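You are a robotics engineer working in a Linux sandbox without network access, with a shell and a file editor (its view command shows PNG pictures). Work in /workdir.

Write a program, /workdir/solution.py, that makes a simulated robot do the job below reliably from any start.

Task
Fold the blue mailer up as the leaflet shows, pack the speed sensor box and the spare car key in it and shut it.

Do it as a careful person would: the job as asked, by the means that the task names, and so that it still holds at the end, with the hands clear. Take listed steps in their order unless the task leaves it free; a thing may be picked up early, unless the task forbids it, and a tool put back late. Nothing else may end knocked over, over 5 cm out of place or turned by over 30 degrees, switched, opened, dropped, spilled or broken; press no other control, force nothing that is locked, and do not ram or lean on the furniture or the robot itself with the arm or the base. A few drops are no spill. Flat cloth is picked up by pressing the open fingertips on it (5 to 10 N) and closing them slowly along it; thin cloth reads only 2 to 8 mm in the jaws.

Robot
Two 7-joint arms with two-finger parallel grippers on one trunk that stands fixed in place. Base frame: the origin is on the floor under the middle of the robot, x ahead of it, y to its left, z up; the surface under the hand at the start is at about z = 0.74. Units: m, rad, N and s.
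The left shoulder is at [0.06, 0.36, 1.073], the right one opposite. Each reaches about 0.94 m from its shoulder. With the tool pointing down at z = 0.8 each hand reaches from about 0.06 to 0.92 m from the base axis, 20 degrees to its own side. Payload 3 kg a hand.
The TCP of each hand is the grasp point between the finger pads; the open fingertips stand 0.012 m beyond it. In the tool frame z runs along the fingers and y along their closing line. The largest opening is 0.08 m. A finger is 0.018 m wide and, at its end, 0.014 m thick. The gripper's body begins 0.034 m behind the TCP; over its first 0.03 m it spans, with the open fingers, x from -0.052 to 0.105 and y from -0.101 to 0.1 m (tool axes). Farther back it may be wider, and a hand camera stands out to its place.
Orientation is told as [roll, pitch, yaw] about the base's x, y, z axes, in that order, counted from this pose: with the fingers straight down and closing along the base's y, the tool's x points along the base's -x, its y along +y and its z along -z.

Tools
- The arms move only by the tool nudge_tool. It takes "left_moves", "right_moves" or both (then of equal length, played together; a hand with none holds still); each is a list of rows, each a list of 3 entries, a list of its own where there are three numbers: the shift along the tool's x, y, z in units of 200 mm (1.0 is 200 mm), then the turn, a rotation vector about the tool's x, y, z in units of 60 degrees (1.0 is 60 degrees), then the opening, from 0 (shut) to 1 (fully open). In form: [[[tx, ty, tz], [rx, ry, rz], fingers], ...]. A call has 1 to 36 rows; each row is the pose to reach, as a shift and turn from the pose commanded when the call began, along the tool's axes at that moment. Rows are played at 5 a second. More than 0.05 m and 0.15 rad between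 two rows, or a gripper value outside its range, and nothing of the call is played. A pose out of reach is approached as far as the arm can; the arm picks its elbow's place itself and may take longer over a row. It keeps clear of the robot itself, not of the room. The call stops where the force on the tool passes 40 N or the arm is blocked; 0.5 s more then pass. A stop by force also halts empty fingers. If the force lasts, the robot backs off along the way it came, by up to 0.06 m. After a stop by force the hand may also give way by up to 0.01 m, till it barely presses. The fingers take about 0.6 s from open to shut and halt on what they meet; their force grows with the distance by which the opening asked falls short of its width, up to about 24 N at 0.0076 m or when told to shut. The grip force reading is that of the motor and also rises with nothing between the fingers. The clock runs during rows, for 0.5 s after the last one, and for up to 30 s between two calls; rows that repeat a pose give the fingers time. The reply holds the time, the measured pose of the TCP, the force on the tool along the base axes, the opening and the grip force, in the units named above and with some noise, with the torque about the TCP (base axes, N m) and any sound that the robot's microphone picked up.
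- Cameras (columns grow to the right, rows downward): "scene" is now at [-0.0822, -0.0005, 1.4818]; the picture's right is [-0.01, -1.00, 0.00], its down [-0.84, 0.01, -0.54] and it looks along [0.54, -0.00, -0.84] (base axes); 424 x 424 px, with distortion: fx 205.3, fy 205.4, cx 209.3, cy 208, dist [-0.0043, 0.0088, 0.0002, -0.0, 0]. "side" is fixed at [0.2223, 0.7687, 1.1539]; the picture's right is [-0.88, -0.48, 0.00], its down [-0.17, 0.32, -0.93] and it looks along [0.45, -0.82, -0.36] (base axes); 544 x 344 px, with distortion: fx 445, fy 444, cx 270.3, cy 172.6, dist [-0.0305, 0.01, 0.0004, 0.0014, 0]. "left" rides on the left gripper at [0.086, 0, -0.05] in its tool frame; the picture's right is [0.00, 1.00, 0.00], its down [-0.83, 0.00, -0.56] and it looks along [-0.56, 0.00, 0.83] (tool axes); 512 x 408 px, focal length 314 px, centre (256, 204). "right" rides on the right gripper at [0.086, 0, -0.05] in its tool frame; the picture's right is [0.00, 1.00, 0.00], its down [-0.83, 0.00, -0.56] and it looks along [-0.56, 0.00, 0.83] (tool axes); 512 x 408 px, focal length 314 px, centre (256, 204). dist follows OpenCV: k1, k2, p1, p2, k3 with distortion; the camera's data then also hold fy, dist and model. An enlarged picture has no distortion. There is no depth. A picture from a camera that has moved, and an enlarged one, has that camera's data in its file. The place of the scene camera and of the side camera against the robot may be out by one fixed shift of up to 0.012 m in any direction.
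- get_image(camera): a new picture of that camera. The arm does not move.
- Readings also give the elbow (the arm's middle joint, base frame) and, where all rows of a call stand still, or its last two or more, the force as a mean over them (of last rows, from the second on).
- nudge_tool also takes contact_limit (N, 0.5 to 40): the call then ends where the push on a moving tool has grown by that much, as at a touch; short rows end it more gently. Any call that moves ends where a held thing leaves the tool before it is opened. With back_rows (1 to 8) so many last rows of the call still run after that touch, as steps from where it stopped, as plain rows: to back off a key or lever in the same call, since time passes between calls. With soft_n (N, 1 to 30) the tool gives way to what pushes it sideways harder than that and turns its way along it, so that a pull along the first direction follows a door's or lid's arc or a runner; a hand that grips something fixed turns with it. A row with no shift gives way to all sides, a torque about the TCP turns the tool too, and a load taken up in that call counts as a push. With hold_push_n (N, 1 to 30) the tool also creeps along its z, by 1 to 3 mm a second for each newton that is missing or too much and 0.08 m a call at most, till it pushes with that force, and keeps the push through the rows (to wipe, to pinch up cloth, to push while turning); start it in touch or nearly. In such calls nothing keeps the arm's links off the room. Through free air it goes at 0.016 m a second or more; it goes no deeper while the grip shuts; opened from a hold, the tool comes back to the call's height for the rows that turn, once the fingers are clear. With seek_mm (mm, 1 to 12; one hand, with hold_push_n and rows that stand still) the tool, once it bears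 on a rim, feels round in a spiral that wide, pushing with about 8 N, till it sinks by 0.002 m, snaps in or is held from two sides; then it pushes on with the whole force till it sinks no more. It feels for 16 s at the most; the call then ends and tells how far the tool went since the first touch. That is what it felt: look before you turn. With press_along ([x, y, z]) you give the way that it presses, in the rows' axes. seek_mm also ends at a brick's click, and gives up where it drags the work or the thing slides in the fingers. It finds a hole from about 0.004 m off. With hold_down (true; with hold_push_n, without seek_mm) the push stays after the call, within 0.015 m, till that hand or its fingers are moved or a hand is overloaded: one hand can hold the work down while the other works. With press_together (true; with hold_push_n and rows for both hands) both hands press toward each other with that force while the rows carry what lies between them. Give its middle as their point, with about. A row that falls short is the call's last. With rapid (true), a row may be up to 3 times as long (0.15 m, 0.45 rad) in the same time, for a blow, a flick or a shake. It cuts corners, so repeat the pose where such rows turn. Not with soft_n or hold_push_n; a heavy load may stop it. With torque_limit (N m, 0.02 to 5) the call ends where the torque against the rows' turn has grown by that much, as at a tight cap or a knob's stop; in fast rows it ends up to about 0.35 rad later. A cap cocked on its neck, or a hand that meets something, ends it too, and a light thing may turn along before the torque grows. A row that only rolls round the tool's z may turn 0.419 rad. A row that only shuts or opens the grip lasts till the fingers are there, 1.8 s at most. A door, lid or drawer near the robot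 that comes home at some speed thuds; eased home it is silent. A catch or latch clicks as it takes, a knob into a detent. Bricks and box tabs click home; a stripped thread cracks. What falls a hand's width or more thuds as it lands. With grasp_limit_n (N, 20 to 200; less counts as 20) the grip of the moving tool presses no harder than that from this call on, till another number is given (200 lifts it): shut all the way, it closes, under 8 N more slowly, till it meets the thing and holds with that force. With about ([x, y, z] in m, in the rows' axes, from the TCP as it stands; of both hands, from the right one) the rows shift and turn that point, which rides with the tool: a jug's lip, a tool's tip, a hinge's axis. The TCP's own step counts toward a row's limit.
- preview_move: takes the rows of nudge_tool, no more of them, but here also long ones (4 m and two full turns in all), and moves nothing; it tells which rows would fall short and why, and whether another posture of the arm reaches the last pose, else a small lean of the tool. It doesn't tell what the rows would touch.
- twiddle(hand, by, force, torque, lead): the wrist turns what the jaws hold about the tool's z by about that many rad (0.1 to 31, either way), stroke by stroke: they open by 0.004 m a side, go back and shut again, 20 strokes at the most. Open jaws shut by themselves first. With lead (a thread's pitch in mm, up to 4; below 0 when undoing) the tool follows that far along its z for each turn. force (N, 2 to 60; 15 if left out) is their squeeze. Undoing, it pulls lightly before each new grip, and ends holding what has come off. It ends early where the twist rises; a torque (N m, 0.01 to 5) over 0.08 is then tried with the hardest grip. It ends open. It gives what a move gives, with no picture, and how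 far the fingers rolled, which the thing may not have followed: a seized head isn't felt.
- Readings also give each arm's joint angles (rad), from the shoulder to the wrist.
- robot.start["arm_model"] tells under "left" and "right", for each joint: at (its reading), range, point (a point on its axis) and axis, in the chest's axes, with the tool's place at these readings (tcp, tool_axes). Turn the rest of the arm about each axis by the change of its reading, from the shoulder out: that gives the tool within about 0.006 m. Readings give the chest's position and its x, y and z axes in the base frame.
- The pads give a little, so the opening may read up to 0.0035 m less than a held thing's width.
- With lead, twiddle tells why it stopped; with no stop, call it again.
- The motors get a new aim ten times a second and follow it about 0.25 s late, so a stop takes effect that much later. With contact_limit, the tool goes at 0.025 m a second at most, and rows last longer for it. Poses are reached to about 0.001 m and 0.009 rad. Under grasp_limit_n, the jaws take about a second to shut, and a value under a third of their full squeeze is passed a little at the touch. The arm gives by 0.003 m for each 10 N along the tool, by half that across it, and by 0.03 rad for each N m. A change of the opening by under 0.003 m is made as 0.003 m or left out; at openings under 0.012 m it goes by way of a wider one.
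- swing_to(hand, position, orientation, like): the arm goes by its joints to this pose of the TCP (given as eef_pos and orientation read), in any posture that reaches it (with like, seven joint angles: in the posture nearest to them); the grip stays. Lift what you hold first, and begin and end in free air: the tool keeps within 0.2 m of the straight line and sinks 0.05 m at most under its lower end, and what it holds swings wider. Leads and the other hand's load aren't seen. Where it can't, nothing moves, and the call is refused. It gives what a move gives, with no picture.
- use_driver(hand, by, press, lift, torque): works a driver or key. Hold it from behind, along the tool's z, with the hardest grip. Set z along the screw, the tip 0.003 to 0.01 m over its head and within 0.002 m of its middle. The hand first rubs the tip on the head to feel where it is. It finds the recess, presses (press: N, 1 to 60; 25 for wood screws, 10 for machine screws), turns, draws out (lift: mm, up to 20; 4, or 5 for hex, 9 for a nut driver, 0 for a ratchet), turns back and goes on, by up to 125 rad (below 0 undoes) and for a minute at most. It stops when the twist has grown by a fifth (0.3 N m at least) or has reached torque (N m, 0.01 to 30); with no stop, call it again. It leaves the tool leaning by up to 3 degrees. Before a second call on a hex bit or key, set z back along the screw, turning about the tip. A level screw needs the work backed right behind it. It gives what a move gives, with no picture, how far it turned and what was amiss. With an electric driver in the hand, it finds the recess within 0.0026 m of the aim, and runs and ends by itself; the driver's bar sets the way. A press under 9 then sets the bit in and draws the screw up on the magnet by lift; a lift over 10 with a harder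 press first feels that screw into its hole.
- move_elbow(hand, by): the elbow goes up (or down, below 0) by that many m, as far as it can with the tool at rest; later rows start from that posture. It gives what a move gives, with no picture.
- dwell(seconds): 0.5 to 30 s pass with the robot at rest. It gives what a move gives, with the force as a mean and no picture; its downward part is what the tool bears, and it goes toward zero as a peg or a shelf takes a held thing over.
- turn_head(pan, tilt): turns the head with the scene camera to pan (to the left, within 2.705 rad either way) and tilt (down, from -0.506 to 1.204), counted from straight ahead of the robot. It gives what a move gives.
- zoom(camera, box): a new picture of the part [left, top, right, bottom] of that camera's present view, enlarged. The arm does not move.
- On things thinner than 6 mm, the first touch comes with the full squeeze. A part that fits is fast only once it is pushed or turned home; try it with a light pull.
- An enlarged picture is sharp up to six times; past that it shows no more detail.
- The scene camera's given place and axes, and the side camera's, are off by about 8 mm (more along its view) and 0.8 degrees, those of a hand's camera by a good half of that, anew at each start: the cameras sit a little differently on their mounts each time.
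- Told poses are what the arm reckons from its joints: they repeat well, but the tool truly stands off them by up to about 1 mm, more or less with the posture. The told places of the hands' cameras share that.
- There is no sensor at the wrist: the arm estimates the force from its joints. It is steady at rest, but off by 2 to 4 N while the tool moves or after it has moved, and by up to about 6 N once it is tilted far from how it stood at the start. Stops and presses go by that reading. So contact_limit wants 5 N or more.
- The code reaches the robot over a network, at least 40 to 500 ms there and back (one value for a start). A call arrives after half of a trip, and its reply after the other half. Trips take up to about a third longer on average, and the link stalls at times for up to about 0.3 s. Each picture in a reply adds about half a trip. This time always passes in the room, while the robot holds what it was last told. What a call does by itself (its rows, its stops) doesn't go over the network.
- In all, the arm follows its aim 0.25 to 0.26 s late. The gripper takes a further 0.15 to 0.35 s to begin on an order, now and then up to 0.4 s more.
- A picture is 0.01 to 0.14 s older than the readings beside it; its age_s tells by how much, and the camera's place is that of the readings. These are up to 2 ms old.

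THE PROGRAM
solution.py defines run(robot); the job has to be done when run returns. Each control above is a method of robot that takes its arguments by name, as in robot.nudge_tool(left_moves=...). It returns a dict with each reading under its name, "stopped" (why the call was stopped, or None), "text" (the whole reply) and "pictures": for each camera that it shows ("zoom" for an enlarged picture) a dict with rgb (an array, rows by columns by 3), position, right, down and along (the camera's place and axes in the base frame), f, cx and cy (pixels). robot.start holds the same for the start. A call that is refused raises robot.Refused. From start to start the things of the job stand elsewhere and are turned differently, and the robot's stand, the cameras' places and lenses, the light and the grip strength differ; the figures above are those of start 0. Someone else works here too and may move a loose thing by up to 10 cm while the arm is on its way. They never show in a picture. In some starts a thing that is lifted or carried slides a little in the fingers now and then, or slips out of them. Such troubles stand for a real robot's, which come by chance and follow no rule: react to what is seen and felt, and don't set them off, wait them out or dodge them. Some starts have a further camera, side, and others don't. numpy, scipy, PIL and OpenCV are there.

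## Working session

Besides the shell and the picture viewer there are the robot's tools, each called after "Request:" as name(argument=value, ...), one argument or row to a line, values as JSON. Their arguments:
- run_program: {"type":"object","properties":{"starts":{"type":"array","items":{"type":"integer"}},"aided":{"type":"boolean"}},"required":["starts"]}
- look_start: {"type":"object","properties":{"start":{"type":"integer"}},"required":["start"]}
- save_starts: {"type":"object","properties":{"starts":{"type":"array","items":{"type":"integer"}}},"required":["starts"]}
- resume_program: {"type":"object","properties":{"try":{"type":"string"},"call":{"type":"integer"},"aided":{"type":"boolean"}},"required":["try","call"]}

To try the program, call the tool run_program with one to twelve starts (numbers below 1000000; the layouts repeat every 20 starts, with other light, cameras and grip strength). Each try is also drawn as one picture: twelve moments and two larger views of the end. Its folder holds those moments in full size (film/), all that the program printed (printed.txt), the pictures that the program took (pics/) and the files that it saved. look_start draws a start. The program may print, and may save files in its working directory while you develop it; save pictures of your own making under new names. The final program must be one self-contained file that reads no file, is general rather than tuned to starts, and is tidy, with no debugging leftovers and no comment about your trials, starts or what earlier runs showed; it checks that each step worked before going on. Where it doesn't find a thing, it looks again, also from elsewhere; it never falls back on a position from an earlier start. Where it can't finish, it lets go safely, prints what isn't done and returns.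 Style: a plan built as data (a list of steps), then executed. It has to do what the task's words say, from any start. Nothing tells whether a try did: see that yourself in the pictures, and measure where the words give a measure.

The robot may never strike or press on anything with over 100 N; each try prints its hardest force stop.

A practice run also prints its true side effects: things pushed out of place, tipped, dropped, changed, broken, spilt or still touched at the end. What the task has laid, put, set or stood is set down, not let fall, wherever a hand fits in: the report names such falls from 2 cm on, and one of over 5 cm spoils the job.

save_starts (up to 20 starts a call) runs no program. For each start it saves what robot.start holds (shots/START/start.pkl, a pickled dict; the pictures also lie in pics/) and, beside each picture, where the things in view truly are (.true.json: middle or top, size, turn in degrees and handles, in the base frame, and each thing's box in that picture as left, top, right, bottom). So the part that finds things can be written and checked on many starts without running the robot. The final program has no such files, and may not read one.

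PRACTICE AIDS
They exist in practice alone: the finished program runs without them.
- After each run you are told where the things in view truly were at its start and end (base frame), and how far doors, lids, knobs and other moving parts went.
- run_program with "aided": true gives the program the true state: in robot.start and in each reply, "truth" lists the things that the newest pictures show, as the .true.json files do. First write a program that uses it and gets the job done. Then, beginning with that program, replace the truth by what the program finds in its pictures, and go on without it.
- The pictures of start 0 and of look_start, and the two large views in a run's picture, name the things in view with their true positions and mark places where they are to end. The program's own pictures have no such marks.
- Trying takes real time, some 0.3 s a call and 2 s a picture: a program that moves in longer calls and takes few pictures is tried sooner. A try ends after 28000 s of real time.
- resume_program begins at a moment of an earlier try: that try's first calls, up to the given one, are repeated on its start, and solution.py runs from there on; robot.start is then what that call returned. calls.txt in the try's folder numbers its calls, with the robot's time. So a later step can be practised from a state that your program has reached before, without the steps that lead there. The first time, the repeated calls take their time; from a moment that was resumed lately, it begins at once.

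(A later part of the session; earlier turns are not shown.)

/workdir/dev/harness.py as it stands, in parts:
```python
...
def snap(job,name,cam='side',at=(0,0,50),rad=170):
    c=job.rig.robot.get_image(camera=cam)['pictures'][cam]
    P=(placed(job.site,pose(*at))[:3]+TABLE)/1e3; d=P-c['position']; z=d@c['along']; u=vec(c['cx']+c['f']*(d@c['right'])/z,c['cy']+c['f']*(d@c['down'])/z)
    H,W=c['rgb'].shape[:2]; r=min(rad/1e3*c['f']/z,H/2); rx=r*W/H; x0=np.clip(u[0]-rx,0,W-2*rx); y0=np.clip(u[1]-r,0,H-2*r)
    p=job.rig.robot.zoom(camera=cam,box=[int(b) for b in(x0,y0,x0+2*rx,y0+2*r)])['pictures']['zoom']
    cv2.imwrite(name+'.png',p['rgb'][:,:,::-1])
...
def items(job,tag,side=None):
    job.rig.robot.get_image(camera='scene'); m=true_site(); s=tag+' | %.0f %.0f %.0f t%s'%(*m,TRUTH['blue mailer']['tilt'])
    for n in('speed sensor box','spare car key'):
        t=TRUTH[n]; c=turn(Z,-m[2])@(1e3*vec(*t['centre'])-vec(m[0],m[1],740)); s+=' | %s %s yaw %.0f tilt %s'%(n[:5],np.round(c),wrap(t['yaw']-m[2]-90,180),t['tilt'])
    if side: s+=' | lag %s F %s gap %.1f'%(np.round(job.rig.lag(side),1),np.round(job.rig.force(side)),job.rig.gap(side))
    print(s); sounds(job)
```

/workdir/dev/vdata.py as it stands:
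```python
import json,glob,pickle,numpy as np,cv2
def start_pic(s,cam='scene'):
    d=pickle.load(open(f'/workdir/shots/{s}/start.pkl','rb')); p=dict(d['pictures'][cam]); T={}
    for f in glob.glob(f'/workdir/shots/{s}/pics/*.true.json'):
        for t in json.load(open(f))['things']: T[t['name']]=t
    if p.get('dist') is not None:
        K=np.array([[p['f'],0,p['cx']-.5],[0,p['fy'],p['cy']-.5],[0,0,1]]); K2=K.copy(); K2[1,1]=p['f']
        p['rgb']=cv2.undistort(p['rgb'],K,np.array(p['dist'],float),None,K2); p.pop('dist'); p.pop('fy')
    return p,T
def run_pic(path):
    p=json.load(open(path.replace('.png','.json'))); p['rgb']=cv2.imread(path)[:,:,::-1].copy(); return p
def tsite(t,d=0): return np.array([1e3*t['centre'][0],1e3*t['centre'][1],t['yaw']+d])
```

```bash
cd /workdir && cat dev/mont.py && python3 dev/mont.py 5 330 $(for s in $(seq 0 19); do ls shots/$s/pics/*scene.png | head -1; done) && ls shots/0/pics shots/1/pics && python3 -c "
import json
d=json.load(open([f for f in __import__('glob').glob('shots/1/pics/*scene.true.json')][0]))
print(d.keys())
for t in d['things']: print({k:v for k,v in t.items()})
" | cut -c1-330 | head -30
```

```text
import sys,cv2,numpy as np
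# usage: mont.py cols height files...
cols=int(sys.argv[1]);H=int(sys.argv[2]);ims=[]
import os
for f in sys.argv[3:]:
    im=cv2.imread(f)
    if im is None: print('missing',f); continue
    im=cv2.resize(im,(int(im.shape[1]*H/im.shape[0]),H),interpolation=cv2.INTER_AREA if H<im.shape[0] else cv2.INTER_CUBIC)
    cv2.putText(im,os.path.basename(f)[:-4],(4,14),0,0.5,(0,255,255),1); ims.append(im)
W=max(i.shape[1] for i in ims); rows=(len(ims)+cols-1)//cols
M=np.zeros((rows*H,cols*W,3),np.uint8)
for k,im in enumerate(ims): M[k//cols*H:k//cols*H+H,k%cols*W:k%cols*W+im.shape[1]]=im
cv2.imwrite('/workdir/pics/m.png',M)
shots/0/pics:
000_left.json
000_left.png
000_left.true.json
000_right.json
000_right.png
000_right.true.json
000_scene.json
000_scene.png
000_scene.true.json
000_side.json
000_side.png
000_side.true.json

shots/1/pics:
000_left.json
000_left.png
000_left.true.json
000_right.json
000_right.png
000_right.true.json
000_scene.json
000_scene.png
000_scene.true.json
000_side.json
000_side.png
000_side.true.json
dict_keys(['time_s', 'things'])
{'name': 'blue mailer', 'centre': [0.597, 0.02, 0.741], 'size': [0.176, 0.103, 0.003], 'yaw': 147.0, 'tilt': 0, 'foot_top_z': [0.74, 0.743], 'box': [182, 170, 219, 201]}
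{'name': 'speed sensor box', 'centre': [0.568, 0.241, 0.75], 'size': [0.1, 0.04, 0.02], 'yaw': -132.0, 'tilt': 0, 'foot_top_z': [0.74, 0.76], 'box': [145, 179, 166, 197]}
{'name': 'blue mailer inside', 'top': [0.595, 0.017, 0.743], 'size': [0.132, 0.076], 'yaw': 147.0}
{'name': 'spare car key', 'centre': [0.726, -0.47, 0.748], 'size': [0.068, 0.036, 0.016], 'yaw': 129.0, 'tilt': 0, 'foot_top_z': [0.74, 0.756], 'box': [287, 160, 300, 170]}
{'name': 'blue mailer right front ear', 'centre': [0.551, 0.146, 0.741], 'handles': [[0.535, 0.153, 0.741]], 'moves': 'turns', 'axis': [0.55, 0.84, 0.0], 'pivot': [0.571, 0.136, 0.741], 'now': -0.0, 'shut_open': [90.0, 0.0], 'box': [170, 186, 182, 197]}
{'name': 'blue mailer left lid wing', 'centre': [0.591, -0.17, 0.741], 'handles': [[0.604, -0.19, 0.741]], 'moves': 'turns', 'axis': [-0.55, -0.84, 0.0], 'pivot': [0.574, -0.156, 0.741], 'now': 0.0, 'shut_open': [90.0, 0.0], 'box': [230, 181, 247, 192]}
{'name': 'blue mailer front wall', 'centre': [0.642, 0.089, 0.741], 'moves': 'turns', 'axis': [0.84, -0.55, 0.0], 'pivot': [0.625, 0.063, 0.741], 'now': 0.0, 'shut_open': [90.0, 0.0], 'box': [173, 166, 202, 191]}
{'name': 'blue mailer right outer wall', 'centre': [0.497, 0.085, 0.741], 'moves': 'turns', 'axis': [0.55, 0.84, 0.0], 'pivot': [0.523, 0.069, 0.741], 'now': -0.0, 'shut_open': [90.0, 0.0], 'box': [175, 192, 200, 210]}
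{'name': 'blue mailer right wall top', 'centre': [0.469, 0.104, 0.741], 'moves': 'turns', 'axis': [0.55, 0.84, 0.0], 'pivot': [0.472, 0.102, 0.741], 'now': -0.0, 'shut_open': [90.0, 0.0], 'box': [174, 200, 192, 210]}
{'name': 'blue mailer right inner wall', 'centre': [0.441, 0.122, 0.741], 'handles': [[0.423, 0.134, 0.741]], 'moves': 'turns', 'axis': [0.55, 0.84, 0.0], 'pivot': [0.466, 0.106, 0.741], 'now': -0.0, 'shut_open': [90.0, 0.0], 'box': [167, 201, 191, 219]}
{'name': 'blue mailer left back ear', 'centre': [0.643, -0.106, 0.741], 'handles': [[0.659, -0.112, 0.741]], 'moves': 'turns', 'axis': [-0.55, -0.84, 0.0], 'pivot': [0.623, -0.095, 0.741], 'now': 0.0, 'shut_open': [90.0, 0.0], 'box': [220, 173, 231, 183]}
{'name': 'blue mailer tuck flap', 'centre': [0.466, -0.18, 0.741], 'handles': [[0.456, -0.196, 0.741]], 'moves': 'turns', 'axis': [-0.84, 0.55, 0.0], 'pivot': [0.481, -0.157, 0.741], 'now': -0.0, 'shut_open': [90.0, 0.0], 'box': [233, 193, 256, 218]}
{'name': 'blue mailer lid', 'centre': [0.508, -0.116, 0.741], 'moves': 'turns', 'axis': [-0.84, 0.55, 0.0], 'pivot': [0.535, -0.074, 0.741], 'now': -0.0, 'shut_open': [90.0, 0.0], 'box': [213, 183, 248, 215]}
{'name': 'blue mailer left inner wall', 'centre': [0.753, -0.081, 0.741], 'handles': [[0.771, -0.093, 0.741]], 'moves': 'turns', 'axis': [-0.55, -0.84, 0.0], 'pivot': [0.728, -0.065, 0.741], 'now': -0.0, 'shut_open': [90.0, 0.0], 'box': [210, 157, 231, 169]}
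{'name': 'blue mailer right back ear', 'centre': [0.463, 0.012, 0.741], 'handles': [[0.451, 0.024, 0.741]], 'moves': 'turns', 'axis': [0.55, 0.84, 0.0], 'pivot': [0.481, -0.003, 0.741], 'now': 0.0, 'shut_open': [90.0, 0.0], 'box': [196, 201, 212, 211]}
{'name': 'blue mailer left wall top', 'centre': [0.725, -0.063, 0.741], 'moves': 'turns', 'axis': [-0.55, -0.84, 0.0], 'pivot': [0.722, -0.061, 0.741], 'now': -0.0, 'shut_open': [90.0, 0.0]}
```

View /workdir/pics/m.png

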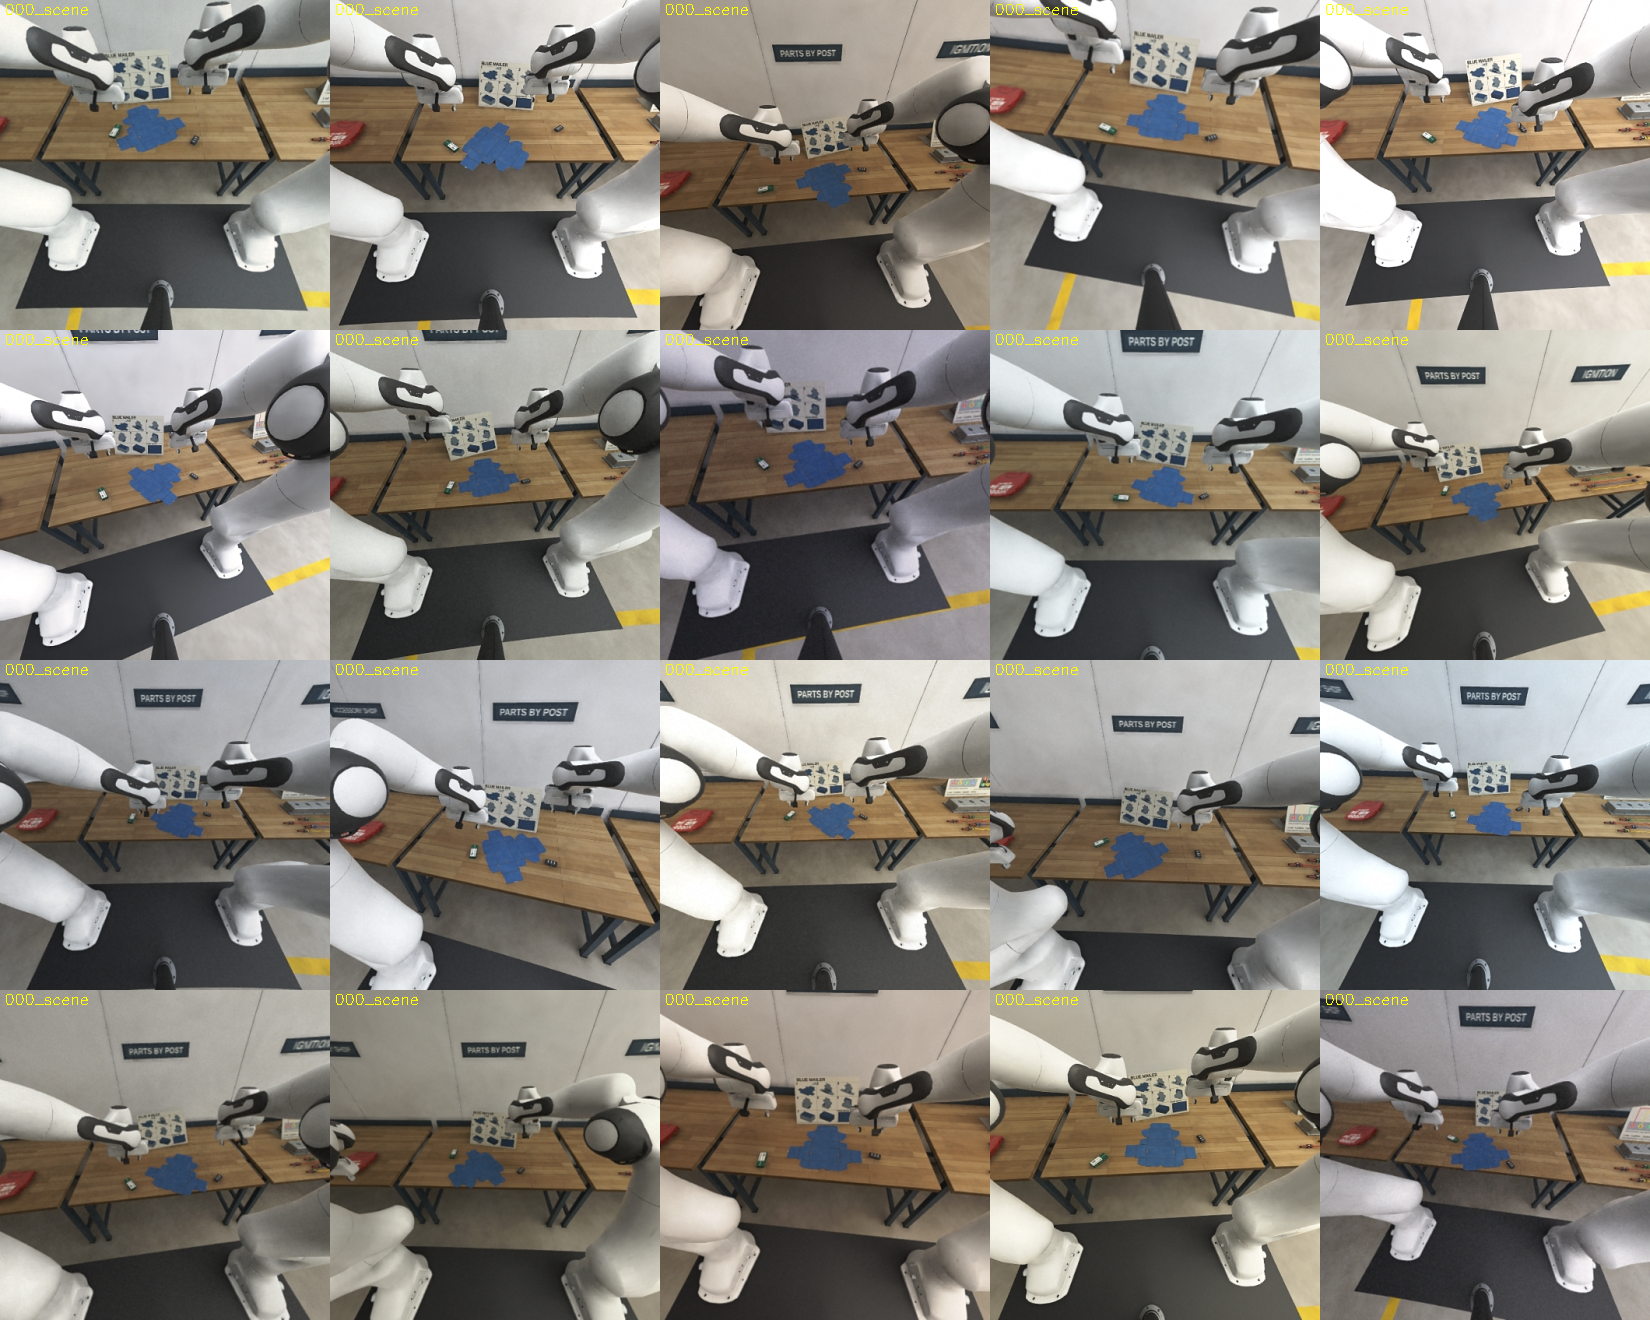

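```bash
cd /workdir && ls runs | tail -25 | tr '\n' ' '; python3 - <<'E'
import json,glob,cv2
for f in sorted(glob.glob('runs/04[3-9]*/pics/*zoom.json'))[:6]:
    d=json.load(open(f)); print(f, cv2.imread(f.replace('.json','.png')).shape, {k:d[k] for k in ('f','cx','cy','position')})
import pickle
for s in range(20):
    d=pickle.load(open(f'shots/{s}/start.pkl','rb'))
    T={t['name']:t for f in glob.glob(f'shots/{s}/pics/*.true.json') for t in json.load(open(f))['things']}
    p=d['pictures']['scene']
    print(s, T['blue mailer']['foot_top_z'], [ (n[:6],T[n]['centre'][:2],T[n]['yaw']) for n in T if 'mailer' not in n], p['rgb'].shape[:2], round(p['f']), list(d['pictures']))
E
ls runs/049*/ runs/048*/ runs/036*/
```

```text
029_start17 030_start17 031_start17 032_start17 033_start17 034_start17 035_start17 036_start17 037_start15 037_start18 037_start3 037_start37 037_start6 038_start17 039_start17 040_start17 041_start17 042_start17 043_start17 044_start17 045_start17 046_start17 047_start17 048_start17 049_start17 runs/043_start17/pics/141_zoom.json (424, 424, 3) {'f': 1184.2, 'cx': 137.4, 'cy': 214.6, 'position': [-0.0703, 0.0085, 1.4965]}
runs/043_start17/pics/167_zoom.json (346, 544, 3) {'f': 830.3, 'cx': 229.6, 'cy': 90.1, 'position': [0.1941, -0.683, 1.0656]}
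runs/043_start17/pics/169_zoom.json (424, 424, 3) {'f': 1184.2, 'cx': 137.4, 'cy': 214.6, 'position': [-0.0703, 0.0085, 1.4965]}
runs/044_start17/pics/176_zoom.json (424, 424, 3) {'f': 1184.2, 'cx': 137.4, 'cy': 214.6, 'position': [-0.0703, 0.0085, 1.4965]}
runs/045_start17/pics/177_zoom.json (424, 424, 3) {'f': 1184.2, 'cx': 137.4, 'cy': 214.6, 'position': [-0.0703, 0.0085, 1.4965]}
runs/045_start17/pics/200_zoom.json (424, 424, 3) {'f': 1168.2, 'cx': 124.9, 'cy': 198.5, 'position': [-0.0707, 0.0085, 1.4965]}
0 [0.74, 0.743] [('speed ', [0.615, 0.286], 163.0), ('spare ', [0.542, -0.191], -29.0)] (424, 424) 205 ['scene', 'right', 'left', 'side']
1 [0.74, 0.743] [('speed ', [0.568, 0.241], -132.0), ('spare ', [0.726, -0.47], 129.0)] (424, 424) 201 ['scene', 'right', 'left', 'side']
2 [0.74, 0.743] [('speed ', [0.507, 0.34], 98.0), ('spare ', [0.63, -0.375], -103.0)] (424, 424) 168 ['scene', 'right', 'left', 'side']
3 [0.74, 0.743] [('speed ', [0.495, 0.365], 70.0), ('spare ', [0.528, -0.232], -64.0)] (424, 424) 208 ['scene', 'right', 'left', 'side']
4 [0.74, 0.743] [('speed ', [0.601, 0.309], 49.0), ('spare ', [0.645, -0.322], -160.0)] (424, 424) 191 ['scene', 'right', 'left', 'side']
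5 [0.74, 0.743] [('speed ', [0.569, 0.211], -163.0), ('spare ', [0.549, -0.449], 28.0)] (424, 424) 175 ['scene', 'right', 'left', 'side']
6 [0.74, 0.743] [('speed ', [0.565, 0.234], -18.0), ('spare ', [0.574, -0.302], 105.0)] (424, 424) 180 ['scene', 'right', 'left', 'side']
7 [0.74, 0.743] [('speed ', [0.635, 0.24], -145.0), ('spare ', [0.553, -0.336], -49.0)] (424, 424) 211 ['scene', 'right', 'left', 'side']
8 [0.74, 0.743] [('speed ', [0.544, 0.201], -94.0), ('spare ', [0.558, -0.342], -62.0)] (424, 424) 189 ['scene', 'right', 'left', 'side']
9 [0.74, 0.743] [('speed ', [0.712, 0.174], -17.0), ('spare ', [0.68, -0.361], -32.0)] (424, 424) 158 ['scene', 'right', 'left', 'side']
10 [0.74, 0.743] [('speed ', [0.668, 0.247], -13.0), ('spare ', [0.71, -0.388], -113.0)] (424, 424) 163 ['scene', 'right', 'left', 'side']
11 [0.74, 0.743] [('speed ', [0.617, 0.32], -169.0), ('spare ', [0.633, -0.133], 80.0)] (424, 424) 212 ['scene', 'right', 'left', 'side']
12 [0.74, 0.743] [('speed ', [0.699, 0.252], -32.0), ('spare ', [0.666, -0.342], -131.0)] (424, 424) 168 ['scene', 'right', 'left', 'side']
13 [0.74, 0.743] [('speed ', [0.69, 0.396], 127.0), ('spare ', [0.61, -0.276], 0.0)] (424, 424) 190 ['scene', 'right', 'left', 'side']
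14 [0.74, 0.743] [('speed ', [0.709, 0.259], -161.0), ('spare ', [0.793, -0.319], -53.0)] (424, 424) 163 ['scene', 'right', 'left', 'side']
15 [0.74, 0.743] [('speed ', [0.568, 0.156], -147.0), ('spare ', [0.542, -0.442], -51.0)] (424, 424) 184 ['scene', 'right', 'left', 'side']
16 [0.74, 0.743] [('speed ', [0.834, 0.367], -4.0), ('spare ', [0.659, -0.178], 143.0)] (424, 424) 181 ['scene', 'right', 'left', 'side']
17 [0.74, 0.743] [('speed ', [0.503, 0.408], 7.0), ('spare ', [0.597, -0.227], -106.0)] (424, 424) 218 ['scene', 'right', 'left', 'side']
18 [0.74, 0.743] [('speed ', [0.507, 0.266], 135.0), ('spare ', [0.65, -0.37], -165.0)] (424, 424) 210 ['scene', 'right', 'left', 'side']
19 [0.74, 0.743] [('speed ', [0.684, 0.356], 66.0), ('spare ', [0.482, -0.115], 36.0)] (424, 424) 166 ['scene', 'right', 'left', 'side']
runs/036_start17/:
b.png
c.png
calls.txt
film
film.png
pics
printed.txt
solution.py
state.pkl

runs/048_start17/:
a.png
b.png
c.png
calls.txt
film
film.png
pics
printed.txt
solution.py
state.pkl

runs/049_start17/:
a.png
b.png
c.png
calls.txt
film
film.png
pics
printed.txt
solution.py
state.pkl
```

```bash
cd /workdir && ls runs/*/pics/*zoom.png | while read f; do python3 -c "
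import cv2,sys
print('$f') if cv2.imread('$f').shape[0]==424 else None"; done | tail -12 > /tmp/zl; cat /tmp/zl | tr '\n' ' '; python3 dev/mont.py 4 424 $(cat /tmp/zl)
```

```text
runs/043_start17/pics/141_zoom.png runs/043_start17/pics/169_zoom.png runs/044_start17/pics/176_zoom.png runs/045_start17/pics/177_zoom.png runs/045_start17/pics/200_zoom.png runs/046_start17/pics/177_zoom.png runs/046_start17/pics/241_zoom.png runs/047_start17/pics/248_zoom.png runs/048_start17/pics/243_zoom.png runs/049_start17/pics/177_zoom.png runs/049_start17/pics/193_zoom.png runs/049_start17/pics/213_zoom.png 
```

View /workdir/pics/m.png

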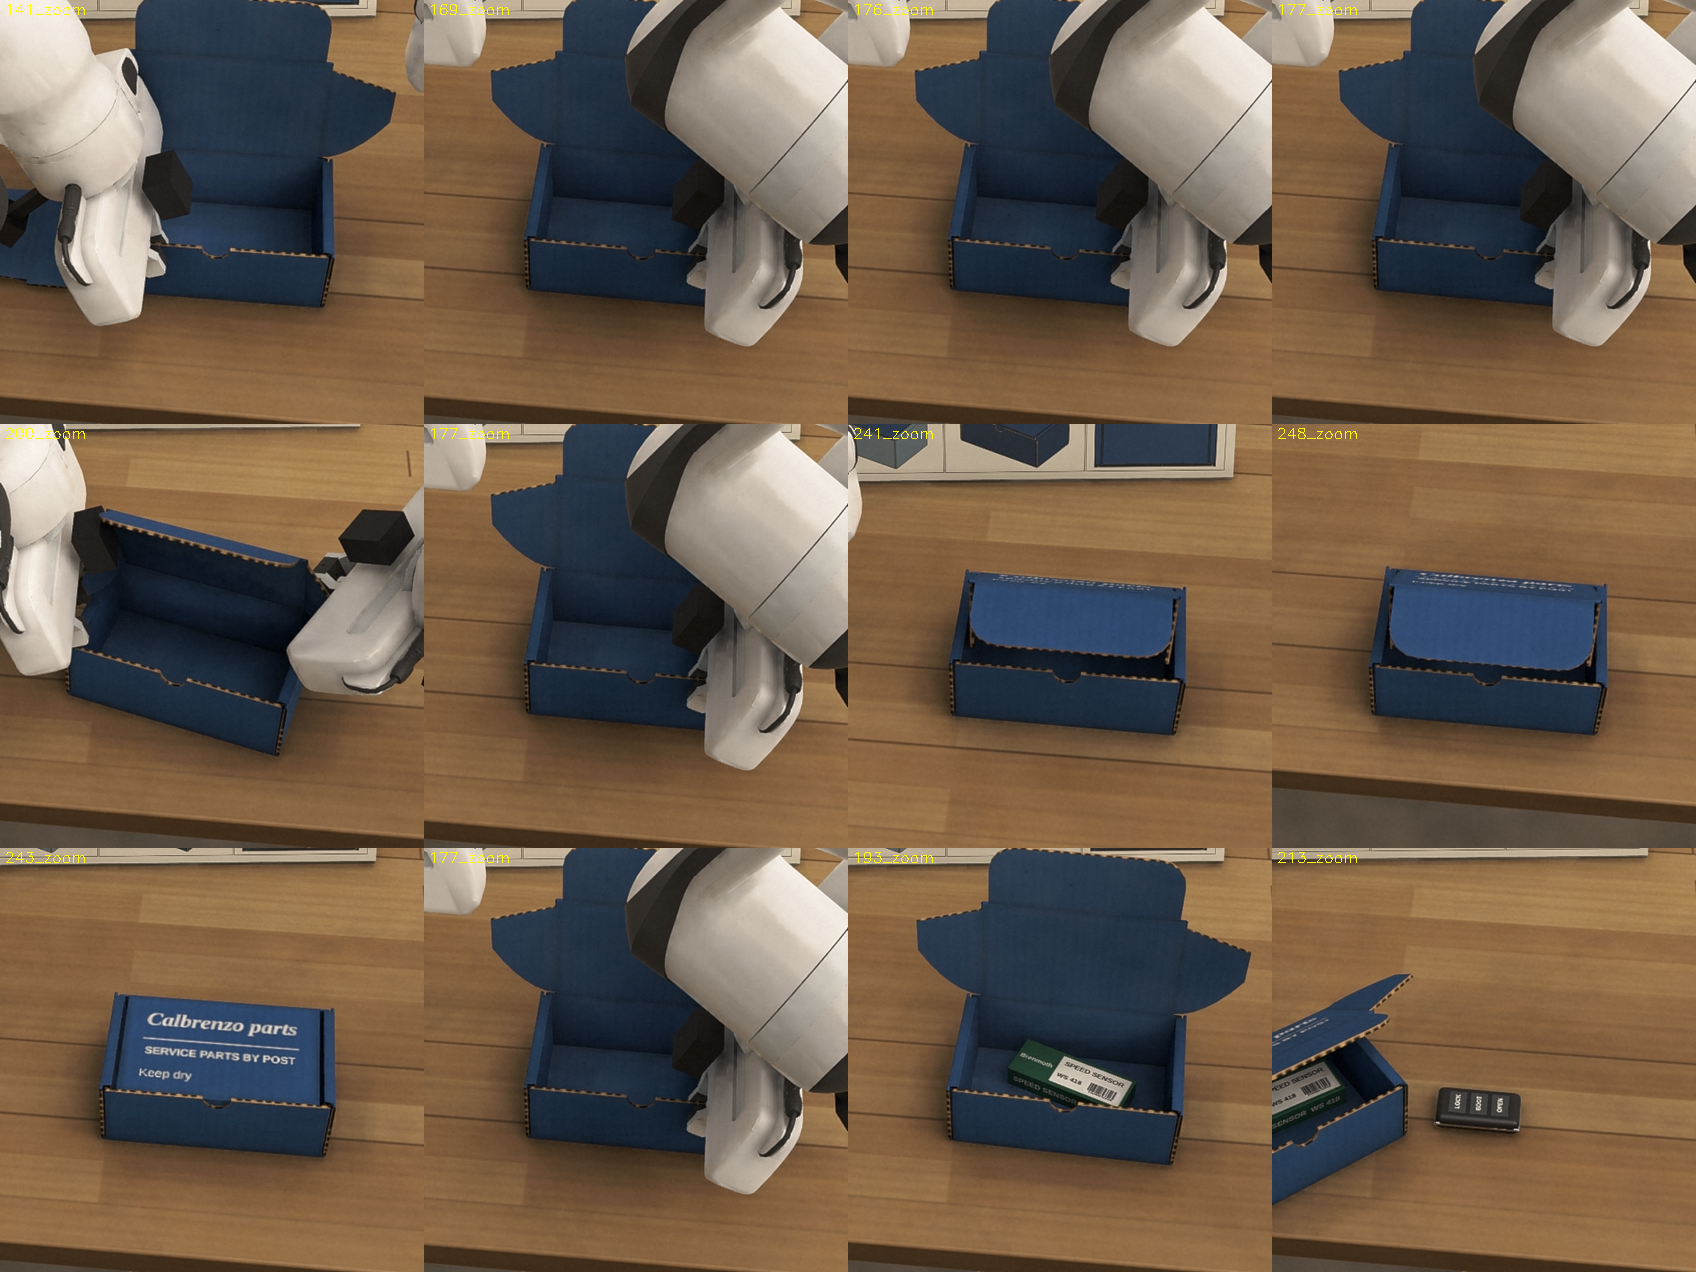

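```bash
cd /workdir
python3 - <<'E'
import sys; sys.path.insert(0,'dev')
from vdata import *
def proj(p,P):
    d=np.array(P)-p['position']; z=d@p['along']; return np.array([p['cx']+p['f']*(d@p['right'])/z,p['cy']+p['f']*(d@p['down'])/z])
for s in range(20):
    out=f'{s:2d}'
    for cam in('scene','left','right'):
        p,T=start_pic(s,cam); a=cv2.GaussianBlur(p['rgb'].astype(np.float32),(0,0),0.7); R,G,B=a.transpose(2,0,1)
        b=(B-R)/(B+R+12); g=(G-np.maximum(R,B))/(G+12)
        bl=b[b>0.25]; wd=b[b<-0.2]; nt=b[(abs(b)<0.15)&(G>120)]
        f=lambda v:'%5.2f %5.2f %5.2f'%tuple(np.percentile(v,[10,50,90])) if len(v)>50 else '    -     -     -'
        out+=' | '+f(bl)+' w'+f(wd)+' n%5.2f'%(np.median(nt) if len(nt) else 0)
    print(out)
E
```

```text
 0 |  0.30  0.37  0.39 w-0.28 -0.25 -0.22 n-0.01 |  0.34  0.37  0.39 w-0.30 -0.27 -0.23 n-0.04 |  0.38  0.41  0.44 w-0.25 -0.22 -0.20 n 0.01
 1 |  0.29  0.36  0.38 w-0.29 -0.26 -0.24 n-0.01 |  0.34  0.37  0.39 w-0.29 -0.27 -0.24 n-0.00 |  0.30  0.35  0.37 w-0.30 -0.27 -0.24 n-0.06
 2 |  0.27  0.30  0.32 w-0.33 -0.31 -0.27 n-0.07 |  0.29  0.32  0.34 w-0.32 -0.31 -0.29 n-0.06 |  0.27  0.30  0.32 w-0.34 -0.32 -0.29 n-0.11
 3 |  0.29  0.36  0.38 w-0.29 -0.26 -0.23 n-0.02 |  0.32  0.36  0.39 w-0.30 -0.27 -0.24 n-0.05 |  0.31  0.34  0.36 w-0.31 -0.28 -0.25 n-0.04
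 4 |  0.29  0.36  0.38 w-0.31 -0.26 -0.23 n-0.01 |  0.33  0.36  0.38 w-0.30 -0.28 -0.24 n-0.01 |  0.35  0.37  0.39 w-0.29 -0.26 -0.23 n-0.05
 5 |  0.30  0.38  0.40 w-0.27 -0.24 -0.22 n 0.01 |  0.33  0.40  0.42 w-0.25 -0.23 -0.21 n 0.00 |  0.38  0.41  0.43 w-0.24 -0.21 -0.20 n 0.02
 6 |  0.29  0.35  0.37 w-0.29 -0.27 -0.24 n-0.01 |  0.31  0.38  0.40 w-0.27 -0.25 -0.22 n-0.02 |  0.33  0.36  0.38 w-0.28 -0.26 -0.22 n-0.02
 7 |  0.31  0.39  0.41 w-0.25 -0.22 -0.21 n 0.02 |  0.36  0.40  0.42 w-0.24 -0.23 -0.21 n-0.01 |  0.34  0.38  0.40 w-0.25 -0.23 -0.21 n-0.02
 8 |  0.30  0.39  0.40 w-0.26 -0.24 -0.21 n 0.02 |  0.38  0.42  0.44 w-0.23 -0.22 -0.20 n 0.04 |  0.34  0.41  0.43 w-0.24 -0.22 -0.20 n 0.00
 9 |  0.30  0.33  0.34 w-0.34 -0.29 -0.25 n-0.04 |  0.29  0.31  0.34 w-0.34 -0.32 -0.29 n-0.10 |  0.32  0.35  0.37 w-0.31 -0.29 -0.26 n-0.07
10 |  0.30  0.37  0.39 w-0.29 -0.23 -0.21 n 0.01 |  0.38  0.42  0.44 w-0.23 -0.21 -0.20 n 0.01 |  0.33  0.38  0.40 w-0.25 -0.24 -0.21 n-0.02
11 |  0.30  0.38  0.40 w-0.27 -0.24 -0.22 n 0.01 |  0.35  0.38  0.40 w-0.27 -0.25 -0.22 n-0.03 |  0.31  0.37  0.39 w-0.27 -0.24 -0.22 n-0.04
12 |  0.29  0.33  0.35 w-0.32 -0.29 -0.25 n-0.04 |  0.29  0.31  0.33 w-0.35 -0.33 -0.30 n-0.08 |  0.31  0.34  0.37 w-0.32 -0.29 -0.26 n-0.07
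13 |  0.30  0.35  0.37 w-0.26 -0.24 -0.22 n-0.00 |  0.27  0.36  0.40 w-0.26 -0.23 -0.21 n 0.03 |  0.32  0.38  0.41 w-0.25 -0.23 -0.21 n-0.01
14 |  0.30  0.39  0.41 w-0.30 -0.22 -0.21 n 0.03 |  0.34  0.38  0.41 w-0.27 -0.24 -0.21 n 0.00 |  0.37  0.40  0.42 w-0.25 -0.22 -0.20 n-0.01
15 |  0.29  0.32  0.34 w-0.30 -0.27 -0.25 n-0.03 |  0.31  0.33  0.35 w-0.30 -0.28 -0.27 n-0.04 |  0.25  0.27  0.29 w-0.36 -0.34 -0.32 n-0.10
16 |  0.28  0.31  0.32 w-0.31 -0.29 -0.26 n-0.05 |  0.30  0.33  0.36 w-0.31 -0.28 -0.26 n-0.08 |  0.29  0.34  0.36 w-0.29 -0.27 -0.25 n-0.07
17 |  0.27  0.29  0.31 w-0.34 -0.32 -0.29 n-0.07 |  0.28  0.31  0.33 w-0.34 -0.31 -0.29 n-0.09 |  0.26  0.29  0.31 w-0.35 -0.33 -0.31 n-0.11
18 |  0.29  0.31  0.33 w-0.34 -0.31 -0.28 n-0.06 |  0.29  0.32  0.34 w-0.35 -0.33 -0.30 n-0.08 |  0.30  0.32  0.34 w-0.32 -0.30 -0.26 n-0.09
19 |  0.31  0.36  0.38 w-0.28 -0.25 -0.23 n-0.00 |  0.37  0.39  0.42 w-0.24 -0.22 -0.21 n 0.03 |  0.35  0.39  0.41 w-0.25 -0.23 -0.21 n-0.02
```

```bash
cd /workdir && python3 - <<'E'
import sys; sys.path.insert(0,'dev')
from vdata import *
def proj(p,P):
    d=np.array(P)-p['position']; z=d@p['along']; return np.array([p['cx']+p['f']*(d@p['right'])/z,p['cy']+p['f']*(d@p['down'])/z])
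for s in (0,2,7,9,14,17):
    p,T=start_pic(s,'scene'); a=p['rgb'].astype(np.float32); R,G,B=a.transpose(2,0,1); b=(B-R)/(B+R+12)
    print(s,'wood',np.median(a[b<-0.15],0),'blue',np.median(a[b>0.25],0),'white',np.median(a[(abs(b)<0.12)&(G>120)],0))
p=run_pic('runs/049_start17/pics/193_zoom.png')['rgb']; q=run_pic('runs/049_start17/pics/213_zoom.png')['rgb']
for n,v in dict(wood=p[350:370,300:340],green=p[195:205,178:190],greenside=p[238:244,165:175],label=p[228:232,240:246],inside=p[170:185,140:160],key=q[250:270,168:174],keyshadow=q[286:290,180:230],edgeface=p[418:422,150:200],front=p[280:295,150:200]).items(): print(n,np.median(v.reshape(-1,3),0))
E
ls shots/1/pics/; python3 dev/mont.py 3 408 shots/1/pics/000_left.png shots/1/pics/000_right.png shots/16/pics/000_right.png
```

```text
0 wood [138. 115.  79.] blue [ 58.  90. 133.] white [184. 188. 181.]
2 wood [104.  77.  53.] blue [48. 67. 93.] white [170. 160. 148.]
7 wood [102.  81.  63.] blue [ 45.  65. 110.] white [156. 152. 161.]
9 wood [125.  99.  67.] blue [ 59.  85. 121.] white [198. 193. 178.]
14 wood [133. 113.  82.] blue [ 60.  95. 147.] white [193. 202. 206.]
17 wood [116.  87.  59.] blue [ 52.  72. 101.] white [180. 168. 156.]
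wood [136.  98.  62.]
green [32. 55. 42.]
greenside [33. 43. 56.]
label [201. 190. 176.]
inside [26. 37. 51.]
key [46. 43. 41.]
keyshadow [81. 60. 39.]
edgeface [64. 45. 27.]
front [29. 44. 62.]
000_left.json
000_left.png
000_left.true.json
000_right.json
000_right.png
000_right.true.json
000_scene.json
000_scene.png
000_scene.true.json
000_side.json
000_side.png
000_side.true.json
```

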